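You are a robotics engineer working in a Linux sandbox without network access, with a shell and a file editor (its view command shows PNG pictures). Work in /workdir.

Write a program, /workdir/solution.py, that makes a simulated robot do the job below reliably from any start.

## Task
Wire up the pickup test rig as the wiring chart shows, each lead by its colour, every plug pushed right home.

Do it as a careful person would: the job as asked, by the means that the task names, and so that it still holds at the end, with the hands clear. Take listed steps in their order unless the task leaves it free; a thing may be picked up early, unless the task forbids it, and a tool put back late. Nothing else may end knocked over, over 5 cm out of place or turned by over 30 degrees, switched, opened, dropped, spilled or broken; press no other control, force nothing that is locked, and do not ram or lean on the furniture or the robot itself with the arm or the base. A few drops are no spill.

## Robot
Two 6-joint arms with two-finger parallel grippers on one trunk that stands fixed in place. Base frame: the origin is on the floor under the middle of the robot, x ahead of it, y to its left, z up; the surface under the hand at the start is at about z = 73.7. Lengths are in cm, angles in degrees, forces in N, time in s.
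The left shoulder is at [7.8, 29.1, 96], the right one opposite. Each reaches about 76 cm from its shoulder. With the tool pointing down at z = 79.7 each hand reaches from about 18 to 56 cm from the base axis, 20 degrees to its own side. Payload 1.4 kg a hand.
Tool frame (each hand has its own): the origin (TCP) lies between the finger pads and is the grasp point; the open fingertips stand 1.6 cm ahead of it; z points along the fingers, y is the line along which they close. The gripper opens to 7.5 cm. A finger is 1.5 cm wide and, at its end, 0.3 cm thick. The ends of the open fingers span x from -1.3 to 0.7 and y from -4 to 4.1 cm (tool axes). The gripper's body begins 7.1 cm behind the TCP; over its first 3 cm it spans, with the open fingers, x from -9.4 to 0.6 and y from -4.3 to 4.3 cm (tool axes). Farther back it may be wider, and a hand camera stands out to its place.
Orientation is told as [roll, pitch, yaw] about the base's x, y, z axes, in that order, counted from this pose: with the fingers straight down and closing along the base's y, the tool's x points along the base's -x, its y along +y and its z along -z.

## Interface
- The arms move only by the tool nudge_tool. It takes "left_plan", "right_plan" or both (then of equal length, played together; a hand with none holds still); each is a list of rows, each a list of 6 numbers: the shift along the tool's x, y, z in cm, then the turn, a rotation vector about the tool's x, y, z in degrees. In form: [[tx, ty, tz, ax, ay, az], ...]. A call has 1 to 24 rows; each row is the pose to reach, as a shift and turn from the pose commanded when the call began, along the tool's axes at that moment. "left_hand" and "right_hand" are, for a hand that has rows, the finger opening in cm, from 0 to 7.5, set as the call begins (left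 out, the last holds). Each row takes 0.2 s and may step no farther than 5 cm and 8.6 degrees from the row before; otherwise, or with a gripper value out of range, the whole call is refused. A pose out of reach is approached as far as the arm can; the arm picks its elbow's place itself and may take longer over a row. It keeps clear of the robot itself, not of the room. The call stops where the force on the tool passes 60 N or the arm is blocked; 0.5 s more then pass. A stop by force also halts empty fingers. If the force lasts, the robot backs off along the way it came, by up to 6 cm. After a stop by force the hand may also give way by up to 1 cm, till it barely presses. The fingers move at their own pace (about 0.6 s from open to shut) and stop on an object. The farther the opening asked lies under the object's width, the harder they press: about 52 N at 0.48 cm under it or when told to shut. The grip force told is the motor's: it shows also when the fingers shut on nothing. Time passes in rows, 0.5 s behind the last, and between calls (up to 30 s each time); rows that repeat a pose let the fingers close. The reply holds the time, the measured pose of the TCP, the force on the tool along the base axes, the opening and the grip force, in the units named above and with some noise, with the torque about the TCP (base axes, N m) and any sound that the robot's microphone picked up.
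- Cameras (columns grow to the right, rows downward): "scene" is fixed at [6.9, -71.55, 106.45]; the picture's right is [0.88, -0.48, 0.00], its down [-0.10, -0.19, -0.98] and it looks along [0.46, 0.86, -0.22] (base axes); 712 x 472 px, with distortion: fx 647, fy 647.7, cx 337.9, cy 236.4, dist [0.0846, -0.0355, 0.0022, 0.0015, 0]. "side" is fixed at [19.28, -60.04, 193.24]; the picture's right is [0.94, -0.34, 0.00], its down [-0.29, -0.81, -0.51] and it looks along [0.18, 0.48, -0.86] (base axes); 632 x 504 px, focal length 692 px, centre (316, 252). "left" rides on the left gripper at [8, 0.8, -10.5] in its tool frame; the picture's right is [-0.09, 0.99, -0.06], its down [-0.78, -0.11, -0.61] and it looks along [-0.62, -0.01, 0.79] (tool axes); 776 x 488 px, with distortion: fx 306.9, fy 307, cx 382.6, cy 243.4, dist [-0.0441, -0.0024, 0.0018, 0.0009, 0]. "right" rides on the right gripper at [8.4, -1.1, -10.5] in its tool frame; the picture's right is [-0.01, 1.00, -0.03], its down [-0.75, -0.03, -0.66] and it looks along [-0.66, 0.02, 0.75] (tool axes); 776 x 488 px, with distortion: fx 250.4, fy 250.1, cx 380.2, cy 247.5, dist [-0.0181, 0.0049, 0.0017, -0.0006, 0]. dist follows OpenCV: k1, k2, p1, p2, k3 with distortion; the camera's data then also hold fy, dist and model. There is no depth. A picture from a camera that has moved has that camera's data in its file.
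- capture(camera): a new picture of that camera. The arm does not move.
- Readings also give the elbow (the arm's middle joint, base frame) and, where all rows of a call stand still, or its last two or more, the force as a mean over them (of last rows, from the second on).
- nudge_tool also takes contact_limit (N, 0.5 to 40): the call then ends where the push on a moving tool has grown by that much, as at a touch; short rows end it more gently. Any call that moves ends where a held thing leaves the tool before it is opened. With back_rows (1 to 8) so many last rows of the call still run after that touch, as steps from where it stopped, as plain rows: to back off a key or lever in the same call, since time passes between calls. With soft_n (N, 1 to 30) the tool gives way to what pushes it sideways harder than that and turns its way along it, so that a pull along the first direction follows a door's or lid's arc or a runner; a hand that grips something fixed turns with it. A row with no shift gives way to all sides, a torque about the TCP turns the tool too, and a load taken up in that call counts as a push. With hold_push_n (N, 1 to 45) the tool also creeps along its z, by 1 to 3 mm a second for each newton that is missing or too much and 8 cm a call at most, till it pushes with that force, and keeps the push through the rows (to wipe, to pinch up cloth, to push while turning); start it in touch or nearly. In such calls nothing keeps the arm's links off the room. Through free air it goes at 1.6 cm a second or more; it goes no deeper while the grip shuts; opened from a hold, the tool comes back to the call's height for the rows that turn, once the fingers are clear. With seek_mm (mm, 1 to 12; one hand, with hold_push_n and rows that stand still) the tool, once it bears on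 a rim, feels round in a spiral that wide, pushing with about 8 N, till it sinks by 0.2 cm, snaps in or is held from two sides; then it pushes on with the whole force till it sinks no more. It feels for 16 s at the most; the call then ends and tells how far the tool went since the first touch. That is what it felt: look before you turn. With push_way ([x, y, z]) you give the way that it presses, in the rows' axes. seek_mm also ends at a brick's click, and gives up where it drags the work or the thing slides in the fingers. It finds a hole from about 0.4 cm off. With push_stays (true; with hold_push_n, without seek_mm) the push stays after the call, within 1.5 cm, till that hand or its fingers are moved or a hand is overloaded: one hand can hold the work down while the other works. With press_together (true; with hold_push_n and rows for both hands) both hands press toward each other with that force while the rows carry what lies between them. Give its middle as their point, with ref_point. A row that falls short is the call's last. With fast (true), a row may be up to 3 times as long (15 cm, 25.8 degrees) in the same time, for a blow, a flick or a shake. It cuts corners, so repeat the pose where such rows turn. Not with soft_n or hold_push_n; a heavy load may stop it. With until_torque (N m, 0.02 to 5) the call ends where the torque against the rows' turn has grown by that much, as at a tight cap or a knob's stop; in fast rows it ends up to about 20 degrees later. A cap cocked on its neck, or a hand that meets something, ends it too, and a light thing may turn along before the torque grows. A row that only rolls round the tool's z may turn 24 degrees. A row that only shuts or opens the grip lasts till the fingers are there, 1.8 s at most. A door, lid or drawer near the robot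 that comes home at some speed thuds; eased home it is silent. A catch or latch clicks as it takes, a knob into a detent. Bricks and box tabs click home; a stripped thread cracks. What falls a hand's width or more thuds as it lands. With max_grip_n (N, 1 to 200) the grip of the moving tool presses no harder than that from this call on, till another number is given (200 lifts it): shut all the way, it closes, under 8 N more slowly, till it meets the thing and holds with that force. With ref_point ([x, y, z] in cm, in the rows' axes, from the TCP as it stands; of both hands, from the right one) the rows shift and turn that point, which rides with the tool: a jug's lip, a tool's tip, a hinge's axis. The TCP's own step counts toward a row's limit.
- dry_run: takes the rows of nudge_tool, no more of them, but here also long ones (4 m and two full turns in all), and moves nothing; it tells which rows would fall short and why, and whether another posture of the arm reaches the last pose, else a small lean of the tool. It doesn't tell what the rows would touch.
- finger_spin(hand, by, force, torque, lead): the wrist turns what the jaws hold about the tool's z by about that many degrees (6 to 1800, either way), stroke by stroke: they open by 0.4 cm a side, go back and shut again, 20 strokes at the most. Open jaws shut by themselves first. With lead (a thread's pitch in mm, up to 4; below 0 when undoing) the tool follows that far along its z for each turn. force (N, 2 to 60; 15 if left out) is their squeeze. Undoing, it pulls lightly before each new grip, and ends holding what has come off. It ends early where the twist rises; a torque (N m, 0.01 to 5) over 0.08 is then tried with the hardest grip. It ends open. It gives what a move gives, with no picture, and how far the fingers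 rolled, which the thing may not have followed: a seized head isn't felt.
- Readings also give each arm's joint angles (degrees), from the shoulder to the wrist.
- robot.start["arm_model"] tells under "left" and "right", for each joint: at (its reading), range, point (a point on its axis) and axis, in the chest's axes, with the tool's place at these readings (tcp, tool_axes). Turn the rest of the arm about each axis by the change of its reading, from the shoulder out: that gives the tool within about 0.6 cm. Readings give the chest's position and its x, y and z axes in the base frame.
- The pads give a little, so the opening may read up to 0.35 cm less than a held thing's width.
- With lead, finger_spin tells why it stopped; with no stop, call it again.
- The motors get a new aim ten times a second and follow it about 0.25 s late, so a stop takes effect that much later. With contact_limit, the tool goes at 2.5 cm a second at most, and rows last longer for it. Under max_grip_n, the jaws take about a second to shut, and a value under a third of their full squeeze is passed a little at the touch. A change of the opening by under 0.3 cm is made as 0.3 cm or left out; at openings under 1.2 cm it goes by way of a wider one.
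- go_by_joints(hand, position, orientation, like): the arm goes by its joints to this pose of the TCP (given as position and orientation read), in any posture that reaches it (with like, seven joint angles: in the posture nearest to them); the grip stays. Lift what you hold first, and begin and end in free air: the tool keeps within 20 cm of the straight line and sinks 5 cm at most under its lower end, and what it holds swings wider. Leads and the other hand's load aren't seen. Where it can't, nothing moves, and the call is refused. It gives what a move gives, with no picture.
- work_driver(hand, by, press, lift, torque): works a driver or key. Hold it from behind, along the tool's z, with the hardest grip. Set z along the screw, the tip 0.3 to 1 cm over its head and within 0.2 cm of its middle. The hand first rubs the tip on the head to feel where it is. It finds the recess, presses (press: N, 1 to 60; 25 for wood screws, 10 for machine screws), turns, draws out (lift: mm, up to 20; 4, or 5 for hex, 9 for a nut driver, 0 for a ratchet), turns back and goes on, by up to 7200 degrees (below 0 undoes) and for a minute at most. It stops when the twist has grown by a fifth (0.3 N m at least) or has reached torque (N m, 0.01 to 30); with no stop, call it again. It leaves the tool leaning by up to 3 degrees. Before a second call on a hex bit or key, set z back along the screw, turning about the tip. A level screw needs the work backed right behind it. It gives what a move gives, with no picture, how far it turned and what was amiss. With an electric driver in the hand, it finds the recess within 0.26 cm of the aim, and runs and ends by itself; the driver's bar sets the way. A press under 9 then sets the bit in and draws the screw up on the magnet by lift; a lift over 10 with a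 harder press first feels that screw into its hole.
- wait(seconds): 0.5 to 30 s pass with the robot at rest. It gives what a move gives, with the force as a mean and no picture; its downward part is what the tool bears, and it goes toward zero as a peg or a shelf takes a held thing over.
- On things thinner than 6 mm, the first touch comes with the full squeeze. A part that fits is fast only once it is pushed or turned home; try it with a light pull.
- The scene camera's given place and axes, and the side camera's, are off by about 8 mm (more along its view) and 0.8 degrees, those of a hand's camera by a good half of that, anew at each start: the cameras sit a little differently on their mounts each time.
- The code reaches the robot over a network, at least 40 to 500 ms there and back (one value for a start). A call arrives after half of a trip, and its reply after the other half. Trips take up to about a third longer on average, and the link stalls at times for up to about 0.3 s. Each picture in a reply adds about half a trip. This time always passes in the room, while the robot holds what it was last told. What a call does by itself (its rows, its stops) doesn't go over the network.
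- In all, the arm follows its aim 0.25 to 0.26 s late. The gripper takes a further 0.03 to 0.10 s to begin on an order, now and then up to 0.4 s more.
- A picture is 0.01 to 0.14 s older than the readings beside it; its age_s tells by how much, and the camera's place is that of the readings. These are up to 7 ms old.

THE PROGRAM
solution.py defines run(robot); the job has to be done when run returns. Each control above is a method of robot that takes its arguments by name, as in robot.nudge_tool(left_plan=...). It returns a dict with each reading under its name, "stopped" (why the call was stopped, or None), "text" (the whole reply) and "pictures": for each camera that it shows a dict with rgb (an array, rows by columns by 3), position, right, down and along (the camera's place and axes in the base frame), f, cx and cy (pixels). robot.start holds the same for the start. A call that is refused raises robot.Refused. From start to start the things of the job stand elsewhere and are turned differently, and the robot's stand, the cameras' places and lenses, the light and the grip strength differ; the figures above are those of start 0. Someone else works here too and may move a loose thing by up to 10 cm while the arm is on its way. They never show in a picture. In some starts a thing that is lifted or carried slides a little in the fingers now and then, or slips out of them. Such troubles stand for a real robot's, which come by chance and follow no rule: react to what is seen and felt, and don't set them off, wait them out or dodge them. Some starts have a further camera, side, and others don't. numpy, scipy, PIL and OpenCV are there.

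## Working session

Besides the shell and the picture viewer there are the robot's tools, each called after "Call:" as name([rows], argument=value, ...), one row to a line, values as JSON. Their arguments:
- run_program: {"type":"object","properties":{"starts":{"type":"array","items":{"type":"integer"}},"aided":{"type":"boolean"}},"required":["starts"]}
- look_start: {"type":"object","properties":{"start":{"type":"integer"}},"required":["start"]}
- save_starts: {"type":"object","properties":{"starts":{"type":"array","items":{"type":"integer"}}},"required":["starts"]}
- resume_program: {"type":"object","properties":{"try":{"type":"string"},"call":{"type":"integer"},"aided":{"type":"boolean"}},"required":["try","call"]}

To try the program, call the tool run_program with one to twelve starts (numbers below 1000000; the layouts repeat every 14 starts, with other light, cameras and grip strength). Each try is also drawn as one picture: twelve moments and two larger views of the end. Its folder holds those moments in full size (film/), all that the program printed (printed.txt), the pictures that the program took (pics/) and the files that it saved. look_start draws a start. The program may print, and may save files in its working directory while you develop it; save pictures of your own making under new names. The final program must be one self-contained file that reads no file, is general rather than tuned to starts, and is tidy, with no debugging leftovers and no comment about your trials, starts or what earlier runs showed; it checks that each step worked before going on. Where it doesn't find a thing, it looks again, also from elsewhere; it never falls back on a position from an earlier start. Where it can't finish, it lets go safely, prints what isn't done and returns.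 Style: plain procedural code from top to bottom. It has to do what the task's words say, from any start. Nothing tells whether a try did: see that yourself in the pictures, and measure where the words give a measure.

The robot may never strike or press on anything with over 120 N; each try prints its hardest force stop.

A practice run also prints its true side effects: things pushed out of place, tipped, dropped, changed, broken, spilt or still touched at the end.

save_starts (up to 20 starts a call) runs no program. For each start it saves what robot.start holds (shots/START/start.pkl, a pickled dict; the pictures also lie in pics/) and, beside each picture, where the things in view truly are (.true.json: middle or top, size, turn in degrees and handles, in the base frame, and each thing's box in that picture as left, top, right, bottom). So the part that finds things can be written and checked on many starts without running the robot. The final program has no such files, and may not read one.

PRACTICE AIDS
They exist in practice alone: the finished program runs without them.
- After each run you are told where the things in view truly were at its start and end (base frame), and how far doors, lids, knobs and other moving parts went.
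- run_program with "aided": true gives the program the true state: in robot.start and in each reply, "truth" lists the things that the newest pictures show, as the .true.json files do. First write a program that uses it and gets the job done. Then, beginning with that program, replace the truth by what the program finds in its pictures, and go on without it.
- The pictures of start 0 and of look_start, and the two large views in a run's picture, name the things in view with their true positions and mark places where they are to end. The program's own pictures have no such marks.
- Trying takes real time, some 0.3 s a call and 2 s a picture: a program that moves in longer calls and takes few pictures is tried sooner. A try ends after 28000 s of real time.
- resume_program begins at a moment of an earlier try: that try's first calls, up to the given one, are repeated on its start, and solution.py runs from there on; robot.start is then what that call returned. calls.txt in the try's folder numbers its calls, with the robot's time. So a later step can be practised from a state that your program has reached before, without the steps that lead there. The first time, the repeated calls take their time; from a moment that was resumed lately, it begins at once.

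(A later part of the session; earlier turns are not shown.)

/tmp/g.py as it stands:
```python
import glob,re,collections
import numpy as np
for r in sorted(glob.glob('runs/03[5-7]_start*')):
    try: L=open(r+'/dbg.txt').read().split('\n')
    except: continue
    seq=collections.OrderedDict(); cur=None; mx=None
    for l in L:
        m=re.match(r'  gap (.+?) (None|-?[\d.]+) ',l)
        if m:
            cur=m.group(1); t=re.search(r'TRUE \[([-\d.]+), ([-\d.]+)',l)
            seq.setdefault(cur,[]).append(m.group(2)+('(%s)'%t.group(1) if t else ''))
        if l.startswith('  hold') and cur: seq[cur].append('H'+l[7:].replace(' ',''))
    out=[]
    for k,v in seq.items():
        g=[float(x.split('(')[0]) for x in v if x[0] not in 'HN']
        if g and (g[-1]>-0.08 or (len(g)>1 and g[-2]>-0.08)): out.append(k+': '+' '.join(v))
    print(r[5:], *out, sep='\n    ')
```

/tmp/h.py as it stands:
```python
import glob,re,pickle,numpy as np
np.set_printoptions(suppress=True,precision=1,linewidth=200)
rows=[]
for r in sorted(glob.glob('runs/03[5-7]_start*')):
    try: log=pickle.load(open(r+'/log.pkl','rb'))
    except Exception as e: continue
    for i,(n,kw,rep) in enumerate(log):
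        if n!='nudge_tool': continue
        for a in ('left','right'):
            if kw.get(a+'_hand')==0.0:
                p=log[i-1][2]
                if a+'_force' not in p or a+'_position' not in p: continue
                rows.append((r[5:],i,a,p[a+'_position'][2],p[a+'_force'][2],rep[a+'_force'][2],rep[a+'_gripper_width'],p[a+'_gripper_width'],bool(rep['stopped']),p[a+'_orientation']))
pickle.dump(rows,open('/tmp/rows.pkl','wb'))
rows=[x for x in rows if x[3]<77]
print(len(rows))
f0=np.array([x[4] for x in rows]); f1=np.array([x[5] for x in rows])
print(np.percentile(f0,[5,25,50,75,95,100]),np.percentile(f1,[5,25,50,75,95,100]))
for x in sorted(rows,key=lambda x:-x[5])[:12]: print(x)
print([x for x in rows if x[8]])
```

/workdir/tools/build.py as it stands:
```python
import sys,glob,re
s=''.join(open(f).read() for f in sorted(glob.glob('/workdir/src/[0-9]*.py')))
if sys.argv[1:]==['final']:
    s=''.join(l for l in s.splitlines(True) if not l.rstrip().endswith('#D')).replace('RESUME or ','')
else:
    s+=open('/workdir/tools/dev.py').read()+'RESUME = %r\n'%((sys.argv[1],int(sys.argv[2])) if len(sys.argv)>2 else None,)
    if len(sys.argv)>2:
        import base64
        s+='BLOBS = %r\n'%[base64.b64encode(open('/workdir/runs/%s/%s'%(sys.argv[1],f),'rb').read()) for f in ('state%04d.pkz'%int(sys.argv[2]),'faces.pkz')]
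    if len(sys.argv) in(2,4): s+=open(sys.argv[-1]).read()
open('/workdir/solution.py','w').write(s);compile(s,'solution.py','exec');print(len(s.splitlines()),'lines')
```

Call:
run_program(starts=[200,68,58,69,205,209,62,76], aided=true)

```text
start 200: the program ran to its end; ended at 1755 s after 1157 calls; force stops 0; side effects: none; picture: runs/041_start200/film.png
truly, at the start (base frame, cm): red lead middle [35.7, 37.8, 74.8]; red jack plug middle [26.1, 37.3, 74.5], turned 73.0 degrees; red jack plug middle [26.3, 40.4, 74.5], turned 108.0 degrees; yellow lead middle [28.6, -29.6, 74.3]; yellow jack plug middle [22.2, -19.6, 74.5], turned -94.0 degrees; yellow jack plug middle [27.7, -15.4, 74.5], turned 23.0 degrees; green lead middle [28.9, -17.6, 74.3]; green jack plug middle [23.2, -2.5, 74.5], turned 19.0 degrees; green jack plug middle [29.4, 2.6, 74.5], turned 19.0 degrees; blue lead middle [34.6, 28.2, 74.4]; blue jack plug middle [24.9, 29.1, 74.6], turned 32.0 degrees; blue jack plug middle [24.0, 34.7, 74.6], turned 83.0 degrees; white lead middle [36.3, 23.9, 74.5]; white jack plug middle [27.5, 16.3, 74.6], turned 123.0 degrees; white jack plug middle [25.3, 19.6, 74.6], turned 123.0 degrees; cream pickup box middle [30.6, 55.6, 75.7], turned -112.0 degrees
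truly, at the end (base frame, cm): red lead middle [38.0, 14.5, 75.9]; red jack plug middle [45.1, 7.6, 78.1], turned -95.0 degrees; red jack plug middle [46.3, 19.6, 78.1], turned -90.0 degrees; yellow lead middle [37.0, 11.8, 75.9]; yellow jack plug middle [46.9, 25.6, 78.1], turned -97.0 degrees; yellow jack plug middle [44.7, 3.0, 78.1], turned 85.0 degrees; green lead middle [30.8, 12.6, 75.1]; green jack plug middle [47.4, 31.5, 78.1], turned -93.0 degrees; green jack plug middle [44.2, -1.7, 78.1], turned -95.0 degrees; blue lead middle [36.1, -14.8, 76.4]; blue jack plug middle [43.2, -17.6, 78.1], turned -94.0 degrees; blue jack plug middle [44.2, -7.7, 78.1], turned -94.0 degrees; white lead middle [35.1, -23.5, 76.8]; white jack plug middle [42.7, -23.0, 78.1], turned -94.0 degrees; white jack plug middle [41.7, -33.2, 78.1], turned -95.0 degrees; cream pickup box middle [30.6, 55.6, 75.7], turned -112.0 degrees
All ten plugs are home.; real 2288 s, cpu 65 s, calls 1158;

start 68: the program ran to its end; ended at 1732 s after 1185 calls; force stops 0; side effects: none; picture: runs/041_start68/film.png
truly, at the start (base frame, cm): red lead middle [34.0, 45.1, 75.3]; red jack plug middle [24.6, 43.9, 75.2], turned 81.0 degrees; red jack plug middle [23.7, 46.1, 75.2], turned 94.0 degrees; yellow lead middle [38.6, -16.0, 75.1]; yellow jack plug middle [36.6, -6.8, 75.2], turned 1.0 degrees; yellow jack plug middle [35.4, 0.1, 75.2], turned -18.0 degrees; green lead middle [29.2, -13.8, 75.1]; green jack plug middle [24.9, -3.0, 75.2], turned 72.0 degrees; green jack plug middle [28.0, 4.5, 75.2], turned -23.0 degrees; blue lead middle [31.7, 37.3, 75.5]; blue jack plug middle [19.3, 34.2, 75.3], turned 125.0 degrees; blue jack plug middle [25.7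, 38.3, 75.3], turned -160.0 degrees; white lead middle [36.1, 24.1, 75.1]; white jack plug middle [24.5, 24.8, 75.3], turned 82.0 degrees; white jack plug middle [25.9, 30.6, 75.3], turned 59.0 degrees; cream pickup box middle [26.4, 61.3, 76.3], turned -78.0 degrees
truly, at the end (base frame, cm): red lead middle [41.5, 21.7, 76.8]; red jack plug middle [48.4, 29.0, 78.8], turned -84.0 degrees; red jack plug middle [49.6, 17.1, 78.8], turned -82.0 degrees; yellow lead middle [37.0, 21.5, 76.1]; yellow jack plug middle [47.7, 35.0, 78.8], turned -82.0 degrees; yellow jack plug middle [50.1, 12.4, 78.8], turned -81.0 degrees; green lead middle [34.8, 19.2, 75.8]; green jack plug middle [47.1, 40.9, 78.8], turned 74.0 degrees; green jack plug middle [50.6, 7.7, 78.8], turned -84.0 degrees; blue lead middle [42.5, -1.0, 77.0]; blue jack plug middle [51.7, 1.9, 78.8], turned -84.0 degrees; blue jack plug middle [52.8, -8.0, 78.8], turned 94.0 degrees; white lead middle [48.1, -16.6, 76.7]; white jack plug middle [54.4, -23.7, 78.8], turned 96.0 degrees; white jack plug middle [53.4, -13.4, 78.8], turned -84.0 degrees; cream pickup box middle [26.4, 61.3, 76.3], turned -78.0 degrees
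All ten plugs are home.; real 2068 s, cpu 66 s, calls 1186;

start 58: the program ran to its end; ended at 1847 s after 1162 calls; force stops 0; side effects: none; picture: runs/041_start58/film.png
truly, at the start (base frame, cm): red lead middle [39.2, 48.5, 75.4]; red jack plug middle [29.0, 43.9, 75.0], turned 96.0 degrees; red jack plug middle [30.0, 52.1, 75.0], turned 98.0 degrees; yellow lead middle [32.9, -3.3, 74.8]; yellow jack plug middle [20.7, 3.9, 75.0], turned 40.0 degrees; yellow jack plug middle [23.7, 6.5, 75.0], turned 45.0 degrees; green lead middle [27.9, -26.3, 74.9]; green jack plug middle [26.7, -12.6, 75.0], turned 43.0 degrees; green jack plug middle [26.1, -9.9, 75.0], turned -129.0 degrees; blue lead middle [31.0, 43.1, 75.0]; blue jack plug middle [18.4, 40.2, 75.2], turned 93.0 degrees; blue jack plug middle [21.2, 49.6, 75.2], turned 73.0 degrees; white lead middle [39.1, 23.9, 75.1]; white jack plug middle [28.0, 27.9, 75.2], turned 64.0 degrees; white jack plug middle [31.4, 33.0, 75.2], turned 41.0 degrees
truly, at the end (base frame, cm): red lead middle [43.7, 25.9, 77.1]; red jack plug middle [46.6, 21.7, 78.6], turned -83.0 degrees; red jack plug middle [45.7, 33.6, 78.7], turned -85.0 degrees; yellow lead middle [36.0, 27.3, 75.8]; yellow jack plug middle [47.0, 17.0, 78.7], turned -85.0 degrees; yellow jack plug middle [45.2, 39.6, 78.7], turned -79.0 degrees; green lead middle [36.1, 22.7, 75.8]; green jack plug middle [47.3, 12.3, 78.7], turned -85.0 degrees; green jack plug middle [44.7, 45.6, 78.6], turned 93.0 degrees; blue lead middle [39.5, 3.9, 76.4]; blue jack plug middle [49.1, -3.5, 78.7], turned -85.0 degrees; white lead middle [43.2, -12.2, 77.0]; white jack plug middle [50.3, -19.2, 78.7], turned 95.0 degrees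; white jack plug middle [49.5, -8.9, 78.7], turned -85.0 degrees; cream pickup box middle [23.5, 65.7, 76.1], turned -84.0 degrees; teal pickup box middle [38.4, 68.8, 76.1], turned -67.0 degrees
All ten plugs are home.; real 2168 s, cpu 67 s, calls 1163;

start 69: the program ran to its end; ended at 1530 s after 1111 calls; force stops 0; side effects: none; picture: runs/041_start69/film.png
truly, at the start (base frame, cm): red lead middle [40.4, 52.7, 74.0]; red jack plug middle [34.6, 51.3, 73.8], turned 134.0 degrees; red jack plug middle [29.3, 51.0, 73.8], turned 75.0 degrees; yellow lead middle [25.3, -19.1, 73.6]; yellow jack plug middle [20.6, -9.3, 73.8], turned 20.0 degrees; yellow jack plug middle [34.3, -4.1, 73.8], turned -36.0 degrees; green lead middle [28.5, -16.0, 73.6]; green jack plug middle [23.0, 1.4, 73.8], turned 13.0 degrees; green jack plug middle [26.9, 2.2, 73.8], turned 13.0 degrees; blue lead middle [32.5, 44.0, 73.7]; blue jack plug middle [21.1, 42.0, 74.0], turned 94.0 degrees; blue jack plug middle [20.8, 46.0, 74.0], turned 93.0 degrees; white lead middle [39.5, 35.7, 74.1]; white jack plug middle [27.9, 29.5, 74.0], turned 102.0 degrees; white jack plug middle [28.6, 38.3, 74.0], turned 100.0 degrees
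truly, at the end (base frame, cm): red lead middle [39.6, 29.5, 76.1]; red jack plug middle [45.1, 35.1, 77.5], turned -86.0 degrees; red jack plug middle [45.8, 23.1, 77.5], turned 93.0 degrees; yellow lead middle [39.7, 23.7, 76.6]; yellow jack plug middle [46.0, 18.5, 77.5], turned -86.0 degrees; yellow jack plug middle [44.8, 41.1, 77.5], turned -86.0 degrees; green lead middle [37.1, 25.5, 75.4]; green jack plug middle [46.3, 13.8, 77.5], turned 93.0 degrees; green jack plug middle [44.4, 47.1, 77.5], turned -86.0 degrees; blue lead middle [38.1, 2.3, 75.3]; blue jack plug middle [47.7, -2.1, 77.5], turned 93.0 degrees; blue jack plug middle [47.1, 7.9, 77.5], turned -87.0 degrees; white lead middle [42.4, -14.5, 75.6]; white jack plug middle [48.6, -17.8, 77.4], turned -87.0 degrees; white jack plug middle [48.0, -7.5, 77.5], turned -86.0 degrees; cream pickup box middle [23.2, 70.3, 75.1], turned -33.0 degrees
All ten plugs are home.; real 2096 s, cpu 62 s, calls 1112;

start 205: the program ran to its end; ended at 2206 s after 1329 calls; force stops 0; side effects: none; picture: runs/041_start205/film.png
truly, at the start (base frame, cm): red lead middle [29.3, 52.6, 74.3]; red jack plug middle [27.7, 44.8, 73.9], turned 142.0 degrees; red jack plug middle [19.9, 45.1, 73.9], turned 155.0 degrees; yellow lead middle [41.1, -16.2, 73.6]; yellow jack plug middle [30.7, -6.7, 73.9], turned 38.0 degrees; yellow jack plug middle [33.9, -4.3, 73.9], turned 38.0 degrees; green lead middle [22.4, -9.5, 73.8]; green jack plug middle [25.9, 9.1, 73.9], turned -179.0 degrees; green jack plug middle [24.8, 4.8, 73.9], turned -64.0 degrees; blue lead middle [32.1, 30.5, 74.0]; blue jack plug middle [20.4, 31.0, 74.0], turned 85.0 degrees; blue jack plug middle [23.6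, 38.8, 74.0], turned 35.0 degrees; white lead middle [38.8, 29.0, 73.9]; white jack plug middle [26.8, 25.5, 74.0], turned 92.0 degrees; white jack plug middle [27.7, 31.7, 74.0], turned 92.0 degrees; cream pickup box middle [26.9, 64.8, 75.0], turned -37.0 degrees
truly, at the end (base frame, cm): red lead middle [39.6, 21.8, 75.5]; red jack plug middle [47.0, 16.6, 77.5], turned -89.0 degrees; red jack plug middle [47.0, 28.7, 77.5], turned -89.0 degrees; yellow lead middle [38.4, 19.0, 74.8]; yellow jack plug middle [47.0, 12.0, 77.5], turned -90.0 degrees; yellow jack plug middle [47.0, 34.7, 77.5], turned -91.0 degrees; green lead middle [34.3, 23.7, 74.6]; green jack plug middle [47.0, 7.3, 77.5], turned -88.0 degrees; green jack plug middle [47.0, 40.7, 77.5], turned -88.0 degrees; blue lead middle [39.5, 1.2, 75.9]; blue jack plug middle [47.5, 1.4, 77.5], turned 90.0 degrees; blue jack plug middle [47.5, -8.6, 77.5], turned -41.0 degrees; white lead middle [38.4, -18.9, 75.7]; white jack plug middle [47.5, -14.0, 77.5], turned -90.0 degrees; white jack plug middle [47.5, -24.3, 77.5], turned 90.0 degrees; cream pickup box middle [26.9, 64.8, 75.0], turned -37.0 degrees
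All ten plugs are home.; real 2677 s, cpu 76 s, calls 1330;

start 209: the program ran to its end; ended at 1985 s after 1099 calls; force stops 0; side effects: none; picture: runs/041_start209/film.png
truly, at the start (base frame, cm): red lead middle [40.4, 52.7, 74.0]; red jack plug middle [34.5, 51.4, 73.8], turned 132.0 degrees; red jack plug middle [29.2, 51.0, 73.8], turned 75.0 degrees; yellow lead middle [25.0, -18.5, 73.6]; yellow jack plug middle [20.2, -7.6, 73.8], turned 15.0 degrees; yellow jack plug middle [34.3, -4.1, 73.8], turned -36.0 degrees; green lead middle [28.5, -16.0, 73.6]; green jack plug middle [23.0, 1.4, 73.8], turned 13.0 degrees; green jack plug middle [26.9, 2.2, 73.8], turned 13.0 degrees; blue lead middle [32.5, 44.0, 73.7]; blue jack plug middle [21.1, 41.9, 74.0], turned 95.0 degrees; blue jack plug middle [20.8, 46.0, 74.0], turned 93.0 degrees; white lead middle [38.7, 35.9, 74.0]; white jack plug middle [27.3, 29.3, 74.0], turned 111.0 degrees; white jack plug middle [27.8, 38.5, 74.0], turned 93.0 degrees; teal pickup box middle [36.9, 69.7, 75.1], turned -135.0 degrees
truly, at the end (base frame, cm): red lead middle [42.6, 30.9, 75.4]; red jack plug middle [45.1, 35.2, 77.5], turned -90.0 degrees; red jack plug middle [45.8, 23.1, 77.5], turned -86.0 degrees; yellow lead middle [38.3, 26.4, 75.4]; yellow jack plug middle [46.0, 18.5, 77.5], turned -90.0 degrees; yellow jack plug middle [44.8, 41.1, 77.5], turned -84.0 degrees; green lead middle [30.4, 26.6, 74.3]; green jack plug middle [44.4, 47.1, 77.5], turned -85.0 degrees; green jack plug middle [46.3, 13.8, 77.5], turned -86.0 degrees; blue lead middle [39.9, 5.5, 75.7]; blue jack plug middle [47.7, -2.1, 77.5], turned 93.0 degrees; blue jack plug middle [47.1, 7.9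, 77.5], turned -87.0 degrees; white lead middle [45.5, -16.5, 75.7]; white jack plug middle [48.6, -17.8, 77.4], turned -86.0 degrees; white jack plug middle [48.0, -7.5, 77.5], turned -87.0 degrees; cream pickup box middle [23.2, 70.3, 75.1], turned -33.0 degrees
All ten plugs are home.; real 2275 s, cpu 57 s, calls 1100;

start 62: the program ran to its end; ended at 1694 s after 1299 calls; force stops 0; side effects: none; picture: runs/041_start62/film.png
truly, at the start (base frame, cm): red lead middle [26.5, 44.9, 75.4]; red jack plug middle [15.7, 46.6, 75.6], turned 74.0 degrees; red jack plug middle [18.5, 48.9, 75.5], turned 84.0 degrees; yellow lead middle [31.3, -15.3, 75.4]; yellow jack plug middle [33.1, -0.8, 75.5], turned -11.0 degrees; yellow jack plug middle [34.0, -2.7, 75.5], turned -2.0 degrees; green lead middle [24.3, -7.6, 75.2]; green jack plug middle [16.5, 6.1, 75.5], turned 2.0 degrees; green jack plug middle [20.4, 12.0, 75.5], turned 41.0 degrees; blue lead middle [33.0, 34.9, 75.8]; blue jack plug middle [19.2, 36.2, 75.7], turned 80.0 degrees; blue jack plug middle [25.8, 39.0, 75.7], turned 67.0 degrees; white lead middle [33.2, 26.0, 75.8]; white jack plug middle [23.2, 23.3, 75.7], turned 59.0 degrees; white jack plug middle [21.4, 32.5, 75.7], turned 74.0 degrees; cream pickup box middle [26.9, 63.7, 76.7], turned -97.0 degrees
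truly, at the end (base frame, cm): red lead middle [37.9, 24.6, 77.1]; red jack plug middle [44.4, 28.9, 79.2], turned 51.0 degrees; red jack plug middle [44.2, 16.9, 79.2], turned 91.0 degrees; yellow lead middle [37.4, 17.6, 77.3]; yellow jack plug middle [44.5, 34.9, 79.1], turned 99.0 degrees; yellow jack plug middle [44.1, 12.2, 79.2], turned -93.0 degrees; green lead middle [30.2, 19.3, 76.2]; green jack plug middle [44.6, 40.9, 79.2], turned -90.0 degrees; green jack plug middle [44.0, 7.5, 79.2], turned -90.0 degrees; blue lead middle [37.8, -0.5, 77.4]; blue jack plug middle [44.4, 1.6, 79.2], turned -91.0 degrees; blue jack plug middle [44.3, -8.4, 79.2], turned -90.0 degrees; white lead middle [36.8, -14.2, 77.9]; white jack plug middle [44.0, -24.1, 79.2], turned -91.0 degrees; white jack plug middle [44.2, -13.8, 79.2], turned -91.0 degrees; cream pickup box middle [26.9, 63.7, 76.7], turned -97.0 degrees
All ten plugs are home.; real 2180 s, cpu 77 s, calls 1300;

start 76: the program ran to its end; ended at 1864 s after 1316 calls; force stops 0; side effects: none; picture: runs/041_start76/film.png
truly, at the start (base frame, cm): red lead middle [26.5, 44.9, 75.4]; red jack plug middle [15.8, 46.6, 75.6], turned 74.0 degrees; red jack plug middle [18.6, 48.9, 75.5], turned 85.0 degrees; yellow lead middle [31.3, -15.3, 75.4]; yellow jack plug middle [33.1, -0.8, 75.5], turned -11.0 degrees; yellow jack plug middle [34.0, -2.7, 75.5], turned -3.0 degrees; green lead middle [24.3, -7.6, 75.2]; green jack plug middle [16.5, 6.1, 75.5], turned 2.0 degrees; green jack plug middle [20.4, 12.0, 75.5], turned 41.0 degrees; blue lead middle [32.5, 35.0, 75.7]; blue jack plug middle [18.7, 35.9, 75.7], turned 81.0 degrees; blue jack plug middle [25.3, 39.4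, 75.7], turned 63.0 degrees; white lead middle [33.1, 26.0, 75.8]; white jack plug middle [22.9, 23.2, 75.7], turned 60.0 degrees; white jack plug middle [21.4, 32.5, 75.7], turned 75.0 degrees
truly, at the end (base frame, cm): red lead middle [41.5, 26.2, 78.1]; red jack plug middle [44.4, 28.9, 79.1], turned 93.0 degrees; red jack plug middle [44.2, 16.9, 79.2], turned 88.0 degrees; yellow lead middle [37.1, 17.3, 76.7]; yellow jack plug middle [44.5, 34.9, 79.2], turned -90.0 degrees; yellow jack plug middle [44.1, 12.2, 79.2], turned -91.0 degrees; green lead middle [29.6, 20.6, 76.2]; green jack plug middle [44.6, 40.9, 79.2], turned 89.0 degrees; green jack plug middle [44.0, 7.5, 79.2], turned -88.0 degrees; blue lead middle [35.9, -2.6, 77.6]; blue jack plug middle [44.4, 1.6, 79.2], turned -91.0 degrees; blue jack plug middle [44.3, -8.4, 79.2], turned -91.0 degrees; white lead middle [34.0, -17.2, 78.1]; white jack plug middle [44.0, -24.1, 79.2], turned -90.0 degrees; white jack plug middle [44.1, -13.8, 79.2], turned -91.0 degrees; cream pickup box middle [26.9, 63.7, 76.7], turned -97.0 degrees
All ten plugs are home.; real 2554 s, cpu 76 s, calls 1317;
```

```bash
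cd /workdir; sed -i "s/03\[5-7\]_start/041_start/" /tmp/g.py /tmp/h.py; python3 /tmp/g.py; python3 /tmp/h.py | head -3; for r in runs/041_*; do echo $r snaps $(grep -c "heard: snap" $r/dbg.txt) thud $(grep -c thud $r/dbg.txt) left $(grep -c "held thing left" $r/dbg.txt) notes $(grep -c NOTE $r/dbg.txt) picks $(grep -c "  width" $r/dbg.txt); done; python3 tools/build.py final; python3 tools/lint.py; awk 'length>120' solution.py | wc -l; grep -n -E "DEBUG|RESUME|open\(|#D" solution.py; grep -n "print(" solution.py
```

```text
041_start200
    NECK: 0.38(45.7) H(57,55,44) -0.1(46.3) -0.06(46.3)
    B: 0.34(44.2) H(57,45,44) -0.06(44.7) -0.14(44.7)
    C: 0.42(43.7) H(61,0,44) -0.06(44.2) -0.14(44.2)
041_start205
    tuner OUT: 0.9(46.4) H(61,-45,44) -0.06(47.5) -0.06(47.5)
    INPUT: 0.94(46.4) H(52,-55,40) -0.06(47.5) -0.1(47.5)
    selector OUT: 0.7(46.7) H(61,20,44) -0.06(47.5) -0.1(47.5)
    MIDDLE: 0.46(46.4) H(52,-55,40) -0.02(47.0) H(52,-45,34) -0.02(47.0) -0.06(47.0)
    BRIDGE: 0.5(46.5) H(61,-45,44) -0.02(47.0) H(61,-55,44) -0.06(47.0) -0.06(47.0)
041_start209
    MIDDLE: 0.38(44.3) H(57,-55,44) -0.06(44.8) -0.1(44.8)
041_start58
    A: 0.34(46.2) H(61,45,44) -0.1(46.6) -0.06(46.6)
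    MIDDLE: 0.42(44.8) H(52,-55,41) -0.02(45.2) H(52,-45,34) -0.02(45.2) -0.1(45.2)
041_start62
    MIDDLE: 0.34(44.0) H(52,-55,40) -0.06(44.5) -0.1(44.5)
041_start68
    IN: 0.86(51.8) H(57,-55,44) -0.06(52.8) -0.1(52.8)
    MIDDLE: 0.42(47.3) H(52,-55,38) -0.02(47.7) H(52,45,33) -0.02(47.7) -0.1(47.7)
041_start69
    selector OUT: 0.94(46.1) H(61,35,44) -0.06(47.1) -0.06(47.1)
    NECK: 0.46(44.6) H(52,-55,40) -0.06(45.1) -0.1(45.1)
041_start76
163
[ 4.6  6.5  8.8 10.6 13.3 15.2] [ 2.5  4.8  7.1  9.4 11.5 13.8]
('041_start76', 558, 'left', 76.5, 8.5, 13.8, 1.01, 2.45, False, [-3.4, -2.4, 69.3])
runs/041_start200 snaps 10 thud 0 left 0 notes 0 picks 21
runs/041_start205 snaps 10 thud 0 left 0 notes 2 picks 26
runs/041_start209 snaps 10 thud 0 left 0 notes 0 picks 20
runs/041_start58 snaps 10 thud 0 left 0 notes 0 picks 21
runs/041_start62 snaps 10 thud 0 left 0 notes 1 picks 26
runs/041_start68 snaps 10 thud 0 left 0 notes 0 picks 19
runs/041_start69 snaps 10 thud 0 left 0 notes 0 picks 20
runs/041_start76 snaps 10 thud 0 left 0 notes 1 picks 27
1656 lines
unused top ['run']
once ['arm_model', 'range', 'fy', 'rows', '_force', '_position', 'stride', 'snap', '_hand', 'tool_axes', 'down', '_gripper_width', 'rest', 'cy', 'axis', 'point', 'position', 'cx', 'tcp', '_orientation']
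prints ['    print("Not done: " + ", ".join(missing) if missing else "All ten plugs are home.")']
blank runs 0 []
0
1656:    print("Not done: " + ", ".join(missing) if missing else "All ten plugs are home.")
```

```bash
cd /workdir; cp solution.py exp/final_042.py; rm -rf exp/src_042; cp -r src exp/src_042
```

```text
(no output)
```

Call:
run_program(starts=[7010,7011,7012,7013,7014,7015,7016,7017,7018,7019])

```text
start 7010: the program ran to its end; ended at 1700 s after 1167 calls; force stops 0; side effects: none; picture: runs/042_start7010/film.png
truly, at the start (base frame, cm): red lead middle [40.5, 18.2, 73.8]; red jack plug middle [30.6, 16.1, 73.9], turned 91.0 degrees; red jack plug middle [30.6, 20.1, 73.9], turned 92.0 degrees; yellow lead middle [29.5, -26.8, 73.7]; yellow jack plug middle [32.8, -13.2, 73.9], turned -22.0 degrees; yellow jack plug middle [36.5, -14.7, 73.9], turned -22.0 degrees; green lead middle [26.4, -48.6, 73.4]; green jack plug middle [27.8, -31.1, 74.0], turned -106.0 degrees; green jack plug middle [31.8, -31.0, 73.9], turned 173.0 degrees; blue lead middle [47.9, 25.5, 74.0]; blue jack plug middle [46.1, 25.3, 74.1], turned 19.0 degrees; blue jack plug middle [34.5, 33.5, 74.1], turned 44.0 degrees; white lead middle [50.7, 7.4, 74.7]; white jack plug middle [39.6, 13.4, 74.1], turned -124.0 degrees; white jack plug middle [41.8, 10.1, 74.1], turned 78.0 degrees; cream pickup box middle [38.1, 48.4, 75.2], turned -64.0 degrees
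truly, at the end (base frame, cm): red lead middle [49.0, 6.1, 76.0]; red jack plug middle [54.4, 11.5, 77.6], turned -94.0 degrees; red jack plug middle [53.4, -0.4, 77.6], turned 84.0 degrees; yellow lead middle [42.4, 3.8, 74.7]; yellow jack plug middle [54.8, 17.5, 77.6], turned -93.0 degrees; yellow jack plug middle [53.1, -5.1, 77.6], turned -94.0 degrees; green lead middle [39.2, 4.7, 74.6]; green jack plug middle [55.3, 23.5, 77.6], turned 83.0 degrees; green jack plug middle [52.7, -9.8, 77.6], turned -94.0 degrees; blue lead middle [45.7, -17.0, 75.5]; blue jack plug middle [52.0, -25.7, 77.6], turned -95.0 degrees; blue jack plug middle [52.8, -15.7, 77.6], turned 85.0 degrees; white lead middle [40.6, -36.8, 75.5]; white jack plug middle [50.8, -41.4, 77.6], turned 86.0 degrees; white jack plug middle [51.6, -31.1, 77.6], turned -92.0 degrees; cream pickup box middle [38.1, 48.4, 75.2], turned -64.0 degrees
All ten plugs are home.

start 7011: the program ran to its end; ended at 1310 s after 924 calls; force stops 0; side effects: none; picture: runs/042_start7011/film.png
truly, at the start (base frame, cm): red lead middle [39.6, 52.7, 75.7]; red jack plug middle [33.7, 44.3, 75.6], turned 133.0 degrees; red jack plug middle [31.4, 47.8, 75.5], turned 123.0 degrees; yellow lead middle [29.4, -14.5, 75.5]; yellow jack plug middle [31.8, -2.5, 75.5], turned -8.0 degrees; yellow jack plug middle [34.3, -0.2, 75.5], turned -17.0 degrees; green lead middle [28.0, -23.5, 75.2]; green jack plug middle [22.0, -6.1, 75.5], turned 33.0 degrees; green jack plug middle [28.4, -6.4, 75.5], turned -3.0 degrees; blue lead middle [34.2, 37.7, 75.6]; blue jack plug middle [27.2, 34.3, 75.7], turned 87.0 degrees; blue jack plug middle [19.6, 36.9, 75.7], turned 101.0 degrees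; white lead middle [39.0, 23.7, 75.7]; white jack plug middle [28.7, 17.1, 75.7], turned 84.0 degrees; white jack plug middle [28.4, 22.8, 75.7], turned 120.0 degrees; cream pickup box middle [28.3, 64.5, 76.7], turned -49.0 degrees
truly, at the end (base frame, cm): red lead middle [40.7, 22.4, 77.0]; red jack plug middle [48.0, 28.6, 79.2], turned -88.0 degrees; red jack plug middle [48.3, 16.6, 79.2], turned -86.0 degrees; yellow lead middle [36.0, 22.0, 76.3]; yellow jack plug middle [47.8, 34.6, 79.2], turned -88.0 degrees; yellow jack plug middle [48.4, 12.0, 79.2], turned -88.0 degrees; green lead middle [38.1, 20.6, 76.9]; green jack plug middle [48.5, 7.3, 79.2], turned 90.0 degrees; green jack plug middle [47.7, 40.6, 79.2], turned -86.0 degrees; blue lead middle [41.6, -0.6, 77.2]; blue jack plug middle [49.4, -8.6, 79.2], turned 93.0 degrees; blue jack plug middle [49.2, 1.4, 79.2], turned -89.0 degrees; white lead middle [42.4, -17.3, 77.0]; white jack plug middle [49.6, -14.0, 79.2], turned -76.0 degrees; white jack plug middle [49.8, -24.4, 79.2], turned -83.0 degrees; cream pickup box middle [28.3, 64.5, 76.7], turned -49.0 degrees
All ten plugs are home.

start 7012: the program ran to its end; ended at 1832 s after 1100 calls; force stops 0; side effects: none; picture: runs/042_start7012/film.png
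truly, at the start (base frame, cm): red lead middle [33.9, 45.1, 75.3]; red jack plug middle [24.4, 43.9, 75.2], turned 82.0 degrees; red jack plug middle [23.7, 46.1, 75.2], turned 94.0 degrees; yellow lead middle [38.6, -16.0, 75.1]; yellow jack plug middle [36.6, -6.8, 75.2], turned 0.0 degrees; yellow jack plug middle [35.4, 0.0, 75.2], turned -18.0 degrees; green lead middle [29.1, -13.8, 75.1]; green jack plug middle [24.9, -3.0, 75.2], turned 72.0 degrees; green jack plug middle [27.9, 4.5, 75.2], turned -25.0 degrees; blue lead middle [31.7, 37.3, 75.5]; blue jack plug middle [19.3, 34.2, 75.3], turned 125.0 degrees; blue jack plug middle [25.7, 38.2, 75.3], turned -162.0 degrees; white lead middle [36.2, 24.2, 75.1]; white jack plug middle [24.5, 24.7, 75.3], turned 83.0 degrees; white jack plug middle [25.9, 30.5, 75.3], turned 62.0 degrees; cream pickup box middle [26.3, 61.3, 76.3], turned -78.0 degrees
truly, at the end (base frame, cm): red lead middle [40.9, 22.2, 77.0]; red jack plug middle [49.6, 17.1, 78.8], turned -83.0 degrees; red jack plug middle [48.4, 29.0, 78.8], turned -83.0 degrees; yellow lead middle [37.0, 21.7, 76.1]; yellow jack plug middle [47.7, 35.0, 78.8], turned -83.0 degrees; yellow jack plug middle [50.1, 12.4, 78.8], turned -82.0 degrees; green lead middle [34.4, 19.6, 75.8]; green jack plug middle [47.1, 40.9, 78.8], turned -74.0 degrees; green jack plug middle [50.6, 7.8, 78.8], turned -83.0 degrees; blue lead middle [43.0, -2.2, 76.4]; blue jack plug middle [51.7, 1.9, 78.8], turned -83.0 degrees; blue jack plug middle [52.8, -8.0, 78.8], turned -84.0 degrees; white lead middle [47.0, -15.9, 76.6]; white jack plug middle [54.4, -23.6, 78.8], turned 96.0 degrees; white jack plug middle [53.4, -13.4, 78.8], turned -83.0 degrees;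 cream pickup box middle [26.3, 61.3, 76.3], turned -78.0 degrees
All ten plugs are home.

start 7013: the program ran to its end; ended at 1452 s after 1065 calls; force stops 0; side effects: none; picture: runs/042_start7013/film.png
truly, at the start (base frame, cm): red lead middle [40.4, 52.7, 74.0]; red jack plug middle [34.6, 51.3, 73.8], turned 135.0 degrees; red jack plug middle [29.3, 51.2, 73.8], turned 73.0 degrees; yellow lead middle [25.3, -19.1, 73.6]; yellow jack plug middle [20.6, -9.4, 73.8], turned 20.0 degrees; yellow jack plug middle [34.3, -4.1, 73.8], turned -36.0 degrees; green lead middle [28.5, -16.0, 73.6]; green jack plug middle [23.0, 1.4, 73.8], turned 13.0 degrees; green jack plug middle [26.9, 2.2, 73.8], turned 13.0 degrees; blue lead middle [32.5, 44.0, 73.7]; blue jack plug middle [21.1, 42.0, 74.0], turned 94.0 degrees; blue jack plug middle [20.8, 46.0, 74.0], turned 93.0 degrees; white lead middle [39.5, 35.6, 74.1]; white jack plug middle [28.0, 29.1, 74.0], turned 103.0 degrees; white jack plug middle [28.6, 38.2, 74.0], turned 100.0 degrees
truly, at the end (base frame, cm): red lead middle [41.6, 28.5, 75.7]; red jack plug middle [45.1, 35.1, 77.5], turned -86.0 degrees; red jack plug middle [45.8, 23.1, 77.5], turned -85.0 degrees; yellow lead middle [39.8, 23.5, 76.5]; yellow jack plug middle [46.0, 18.4, 77.5], turned -85.0 degrees; yellow jack plug middle [44.8, 41.1, 77.5], turned -85.0 degrees; green lead middle [37.7, 27.2, 74.9]; green jack plug middle [46.3, 13.8, 77.5], turned 93.0 degrees; green jack plug middle [44.4, 47.1, 77.4], turned -81.0 degrees; blue lead middle [38.0, 1.2, 75.8]; blue jack plug middle [47.7, -2.1, 77.5], turned 93.0 degrees; blue jack plug middle [47.1, 7.9, 77.5], turned -87.0 degrees; white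 lead middle [43.1, -10.4, 75.0]; white jack plug middle [48.6, -17.8, 77.4], turned 93.0 degrees; white jack plug middle [48.0, -7.5, 77.5], turned 78.0 degrees; cream pickup box middle [23.2, 70.3, 75.1], turned -33.0 degrees
All ten plugs are home.

start 7014: the program ran to its end; ended at 1617 s after 986 calls; force stops 0; side effects: none; picture: runs/042_start7014/film.png
truly, at the start (base frame, cm): red lead middle [31.8, 39.2, 74.1]; red jack plug middle [21.1, 37.9, 74.3], turned 91.0 degrees; red jack plug middle [23.0, 42.3, 74.2], turned 79.0 degrees; yellow lead middle [42.3, -24.1, 74.1]; yellow jack plug middle [33.5, -13.2, 74.2], turned 55.0 degrees; yellow jack plug middle [44.4, -10.2, 74.2], turned 2.0 degrees; green lead middle [45.6, -15.2, 74.0]; green jack plug middle [37.1, -1.6, 74.2], turned -116.0 degrees; green jack plug middle [36.6, 1.2, 74.2], turned 39.0 degrees; blue lead middle [38.1, 32.4, 74.5]; blue jack plug middle [30.6, 29.5, 74.4], turned 49.0 degrees; blue jack plug middle [25.2, 32.5, 74.4], turned 108.0 degrees; white lead middle [38.9, 13.9, 74.1]; white jack plug middle [28.0, 18.2, 74.4], turned 61.0 degrees; white jack plug middle [30.1, 21.9, 74.4], turned 60.0 degrees
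truly, at the end (base frame, cm): red lead middle [42.9, 19.8, 75.7]; red jack plug middle [51.4, 26.3, 77.9], turned -84.0 degrees; red jack plug middle [52.5, 14.4, 77.9], turned -84.0 degrees; yellow lead middle [40.8, 19.3, 75.6]; yellow jack plug middle [53.0, 9.7, 77.9], turned -85.0 degrees; yellow jack plug middle [50.8, 32.3, 77.9], turned 95.0 degrees; green lead middle [39.2, 18.6, 75.0]; green jack plug middle [53.4, 5.0, 77.9], turned -84.0 degrees; green jack plug middle [50.2, 38.2, 77.8], turned -79.0 degrees; blue lead middle [46.3, -3.8, 75.8]; blue jack plug middle [54.5, -0.8, 77.9], turned -83.0 degrees; blue jack plug middle [55.5, -10.8, 77.9], turned 95.0 degrees; white lead middle [49.6, -20.1, 75.9]; white jack plug middle [56.0, -16.2, 77.9], turned -84.0 degrees; white jack plug middle [57.0, -26.4, 77.9], turned 96.0 degrees; cream pickup box middle [28.1, 60.0, 75.4], turned -69.0 degrees
All ten plugs are home.

start 7015: the program ran to its end; ended at 1920 s after 1436 calls; force stops 0; side effects: none; picture: runs/042_start7015/film.png
truly, at the start (base frame, cm): red lead middle [32.2, 42.1, 75.2]; red jack plug middle [22.5, 38.4, 75.2], turned 98.0 degrees; red jack plug middle [22.4, 42.7, 75.2], turned 100.0 degrees; yellow lead middle [24.4, -10.6, 75.0]; yellow jack plug middle [22.5, -0.8, 75.2], turned -65.0 degrees; yellow jack plug middle [27.4, 4.7, 75.2], turned 5.0 degrees; green lead middle [31.6, -24.5, 74.9]; green jack plug middle [22.7, -6.8, 75.2], turned -119.0 degrees; green jack plug middle [35.8, -8.9, 75.2], turned 1.0 degrees; blue lead middle [36.4, 29.1, 75.4]; blue jack plug middle [22.3, 28.5, 75.3], turned 87.0 degrees; blue jack plug middle [29.8, 36.2, 75.3], turned 81.0 degrees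; white lead middle [35.6, 25.6, 75.3]; white jack plug middle [25.7, 18.2, 75.3], turned 119.0 degrees; white jack plug middle [24.0, 24.5, 75.3], turned 103.0 degrees
truly, at the end (base frame, cm): red lead middle [40.8, 17.6, 76.6]; red jack plug middle [48.4, 11.1, 78.8], turned -93.0 degrees; red jack plug middle [49.1, 23.1, 78.8], turned -93.0 degrees; yellow lead middle [39.0, 18.0, 76.4]; yellow jack plug middle [48.1, 6.4, 78.8], turned -93.0 degrees; yellow jack plug middle [49.5, 29.0, 78.8], turned -93.0 degrees; green lead middle [39.2, 11.2, 76.6]; green jack plug middle [47.9, 1.7, 78.8], turned -93.0 degrees; green jack plug middle [49.8, 35.0, 78.8], turned -92.0 degrees; blue lead middle [38.1, -7.7, 76.9]; blue jack plug middle [47.4, -14.2, 78.8], turned -94.0 degrees; blue jack plug middle [48.0, -4.2, 78.8], turned 78.0 degrees; white lead middle [44.1, -27.1, 77.3]; white jack plug middle [46.5, -29.9, 78.8], turned 87.0 degrees; white jack plug middle [47.1, -19.6, 78.8], turned -93.0 degrees; cream pickup box middle [30.6, 59.3, 76.3], turned -53.0 degrees
All ten plugs are home.

start 7016: the program ran to its end; ended at 1794 s after 1091 calls; force stops 0; side effects: none; picture: runs/042_start7016/film.png
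truly, at the start (base frame, cm): red lead middle [39.4, 49.2, 75.5]; red jack plug middle [29.0, 44.0, 75.0], turned 94.0 degrees; red jack plug middle [31.0, 52.1, 75.0], turned 113.0 degrees; yellow lead middle [32.9, -3.3, 74.8]; yellow jack plug middle [20.7, 3.9, 75.0], turned 40.0 degrees; yellow jack plug middle [23.7, 6.5, 75.0], turned 45.0 degrees; green lead middle [27.9, -26.3, 74.9]; green jack plug middle [26.7, -12.6, 75.0], turned 43.0 degrees; green jack plug middle [26.2, -10.0, 75.0], turned -127.0 degrees; blue lead middle [30.9, 42.9, 75.1]; blue jack plug middle [18.1, 40.3, 75.2], turned 90.0 degrees; blue jack plug middle [21.2, 49.6, 75.2], turned 68.0 degrees; white lead middle [38.8, 23.9, 75.0]; white jack plug middle [28.1, 27.9, 75.2], turned 64.0 degrees; white jack plug middle [31.2, 33.5, 75.2], turned 35.0 degrees; cream pickup box middle [23.5, 65.7, 76.1], turned -84.0 degrees
truly, at the end (base frame, cm): red lead middle [39.5, 29.8, 77.3]; red jack plug middle [46.6, 21.7, 78.7], turned -85.0 degrees; red jack plug middle [45.7, 33.6, 78.7], turned 94.0 degrees; yellow lead middle [35.8, 27.2, 75.8]; yellow jack plug middle [47.0, 17.0, 78.7], turned -85.0 degrees; yellow jack plug middle [45.2, 39.6, 78.7], turned -84.0 degrees; green lead middle [35.4, 23.2, 75.7]; green jack plug middle [47.3, 12.3, 78.7], turned -85.0 degrees; green jack plug middle [44.7, 45.6, 78.6], turned 87.0 degrees; blue lead middle [39.3, 3.7, 76.5]; blue jack plug middle [48.3, 6.5, 78.7], turned -85.0 degrees; blue jack plug middle [49.1, -3.5, 78.7], turned 93.0 degrees; white lead middle [43.3, -12.1, 76.6]; white jack plug middle [50.3, -19.2, 78.7], turned 100.0 degrees; white jack plug middle [49.5, -8.9, 78.7], turned -85.0 degrees; cream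 pickup box middle [23.5, 65.7, 76.1], turned -84.0 degrees
All ten plugs are home.

start 7017: the program ran to its end; ended at 1599 s after 1065 calls; force stops 0; side effects: none; picture: runs/042_start7017/film.png
truly, at the start (base frame, cm): red lead middle [34.1, 52.1, 74.2]; red jack plug middle [36.8, 42.8, 73.8], turned 171.0 degrees; red jack plug middle [27.1, 43.0, 73.8], turned 138.0 degrees; yellow lead middle [25.3, -10.7, 73.7]; yellow jack plug middle [28.3, 2.5, 73.8], turned 80.0 degrees; yellow jack plug middle [17.9, -1.5, 73.8], turned -5.0 degrees; green lead middle [32.3, -26.7, 73.6]; green jack plug middle [34.1, -6.7, 73.8], turned -31.0 degrees; green jack plug middle [40.9, -14.0, 73.8], turned -36.0 degrees; blue lead middle [32.6, 30.3, 74.4]; blue jack plug middle [19.6, 28.7, 74.0], turned 114.0 degrees; blue jack plug middle [26.1, 34.8, 74.0], turned 87.0 degrees; white lead middle [35.5, 16.2, 74.0]; white jack plug middle [20.6, 13.1, 74.0], turned 102.0 degrees; white jack plug middle [29.8, 19.6, 74.0], turned 92.0 degrees; cream pickup box middle [28.3, 59.9, 75.0], turned -87.0 degrees
truly, at the end (base frame, cm): red lead middle [40.6, 18.7, 75.4]; red jack plug middle [47.8, 25.4, 77.5], turned -87.0 degrees; red jack plug middle [48.3, 13.5, 77.5], turned -86.0 degrees; yellow lead middle [37.9, 19.5, 75.1]; yellow jack plug middle [48.5, 8.8, 77.5], turned -87.0 degrees; yellow jack plug middle [47.5, 31.4, 77.5], turned -87.0 degrees; green lead middle [34.6, 18.6, 74.6]; green jack plug middle [48.7, 4.1, 77.5], turned -86.0 degrees; green jack plug middle [47.2, 37.4, 77.5], turned -85.0 degrees; blue lead middle [44.2, -5.4, 75.8]; blue jack plug middle [49.4, -1.8, 77.5], turned -87.0 degrees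; blue jack plug middle [49.9, -11.8, 77.5], turned 69.0 degrees; white lead middle [47.0, -22.1, 76.1]; white jack plug middle [50.6, -27.5, 77.5], turned 93.0 degrees; white jack plug middle [50.1, -17.2, 77.5], turned -87.0 degrees; cream pickup box middle [28.3, 59.9, 75.0], turned -87.0 degrees
All ten plugs are home.

start 7018: the program ran to its end; ended at 1929 s after 1355 calls; force stops 0; side effects: none; picture: runs/042_start7018/film.png
truly, at the start (base frame, cm): red lead middle [35.7, 37.8, 74.8]; red jack plug middle [25.9, 37.3, 74.5], turned 76.0 degrees; red jack plug middle [26.3, 40.5, 74.5], turned 107.0 degrees; yellow lead middle [28.6, -29.6, 74.3]; yellow jack plug middle [22.2, -19.4, 74.5], turned -95.0 degrees; yellow jack plug middle [27.7, -15.4, 74.5], turned 23.0 degrees; green lead middle [28.9, -17.5, 74.3]; green jack plug middle [23.2, -2.4, 74.5], turned 19.0 degrees; green jack plug middle [29.4, 2.6, 74.5], turned 18.0 degrees; blue lead middle [34.7, 28.5, 74.4]; blue jack plug middle [24.3, 29.1, 74.6], turned 42.0 degrees; blue jack plug middle [24.0, 34.7, 74.6], turned 83.0 degrees; white lead middle [36.3, 23.9, 74.5]; white jack plug middle [27.5, 16.3, 74.6], turned 123.0 degrees; white jack plug middle [25.3, 19.6, 74.6], turned 123.0 degrees
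truly, at the end (base frame, cm): red lead middle [38.1, 14.4, 75.9]; red jack plug middle [45.1, 7.6, 78.1], turned -95.0 degrees; red jack plug middle [46.3, 19.6, 78.1], turned -94.0 degrees; yellow lead middle [39.6, 9.4, 76.1]; yellow jack plug middle [46.9, 25.5, 78.1], turned -96.0 degrees; yellow jack plug middle [44.7, 2.9, 78.1], turned 87.0 degrees; green lead middle [33.2, 13.5, 75.0]; green jack plug middle [44.2, -1.7, 78.1], turned -95.0 degrees; green jack plug middle [47.5, 31.5, 78.1], turned -93.0 degrees; blue lead middle [35.7, -14.8, 76.7]; blue jack plug middle [43.2, -17.6, 78.1], turned -95.0 degrees; blue jack plug middle [44.2, -7.7, 78.1], turned -94.0 degrees; white lead middle [34.7, -25.4, 76.6]; white jack plug middle [42.7, -23.0, 78.1], turned 83.0 degrees; white jack plug middle [41.7, -33.2, 78.1], turned -95.0 degrees; cream pickup box middle [30.6, 55.6, 75.7], turned -112.0 degrees
All ten plugs are home.

start 7019: the program ran to its end; ended at 1760 s after 1131 calls; force stops 0; side effects: none; picture: runs/042_start7019/film.png
truly, at the start (base frame, cm): red lead middle [36.7, 32.8, 75.4]; red jack plug middle [25.5, 34.2, 75.5], turned 79.0 degrees; red jack plug middle [29.1, 35.6, 75.4], turned 86.0 degrees; yellow lead middle [33.9, -34.7, 75.2]; yellow jack plug middle [40.3, -22.2, 75.4], turned -39.0 degrees; yellow jack plug middle [43.4, -24.7, 75.4], turned -37.0 degrees; green lead middle [29.0, -20.9, 75.1]; green jack plug middle [29.3, -2.9, 75.4], turned -2.0 degrees; green jack plug middle [36.5, -6.0, 75.4], turned -74.0 degrees; blue lead middle [37.4, 22.3, 75.5]; blue jack plug middle [24.4, 21.8, 75.6], turned 91.0 degrees; blue jack plug middle [28.4, 27.0, 75.6], turned 74.0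 degrees; white lead middle [42.2, 5.4, 75.4]; white jack plug middle [29.9, 6.0, 75.6], turned 68.0 degrees; white jack plug middle [34.3, 15.7, 75.6], turned 51.0 degrees
truly, at the end (base frame, cm): red lead middle [44.1, 8.9, 77.2]; red jack plug middle [51.5, 1.9, 79.1], turned -95.0 degrees; red jack plug middle [52.5, 13.8, 79.0], turned -94.0 degrees; yellow lead middle [46.9, 13.1, 77.5]; yellow jack plug middle [51.0, -2.8, 79.1], turned -95.0 degrees; yellow jack plug middle [53.1, 19.8, 79.0], turned -96.0 degrees; green lead middle [37.0, 7.2, 76.0]; green jack plug middle [53.6, 25.8, 79.1], turned -94.0 degrees; green jack plug middle [50.6, -7.5, 79.1], turned -86.0 degrees; blue lead middle [42.7, -15.8, 77.2]; blue jack plug middle [50.6, -13.4, 79.1], turned -95.0 degrees; blue jack plug middle [49.7, -23.4, 79.1], turned 85.0 degrees; white lead middle [44.0, -29.7, 76.9]; white jack plug middle [48.3, -39.0, 79.1], turned 85.0 degrees; white jack plug middle [49.2, -28.8, 79.1], turned -95.0 degrees; cream pickup box middle [37.0, 50.7, 76.7], turned -125.0 degrees
All ten plugs are home.
```

```bash
cd /workdir; cmp solution.py exp/final_042.py && echo same
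```

```text
same
```

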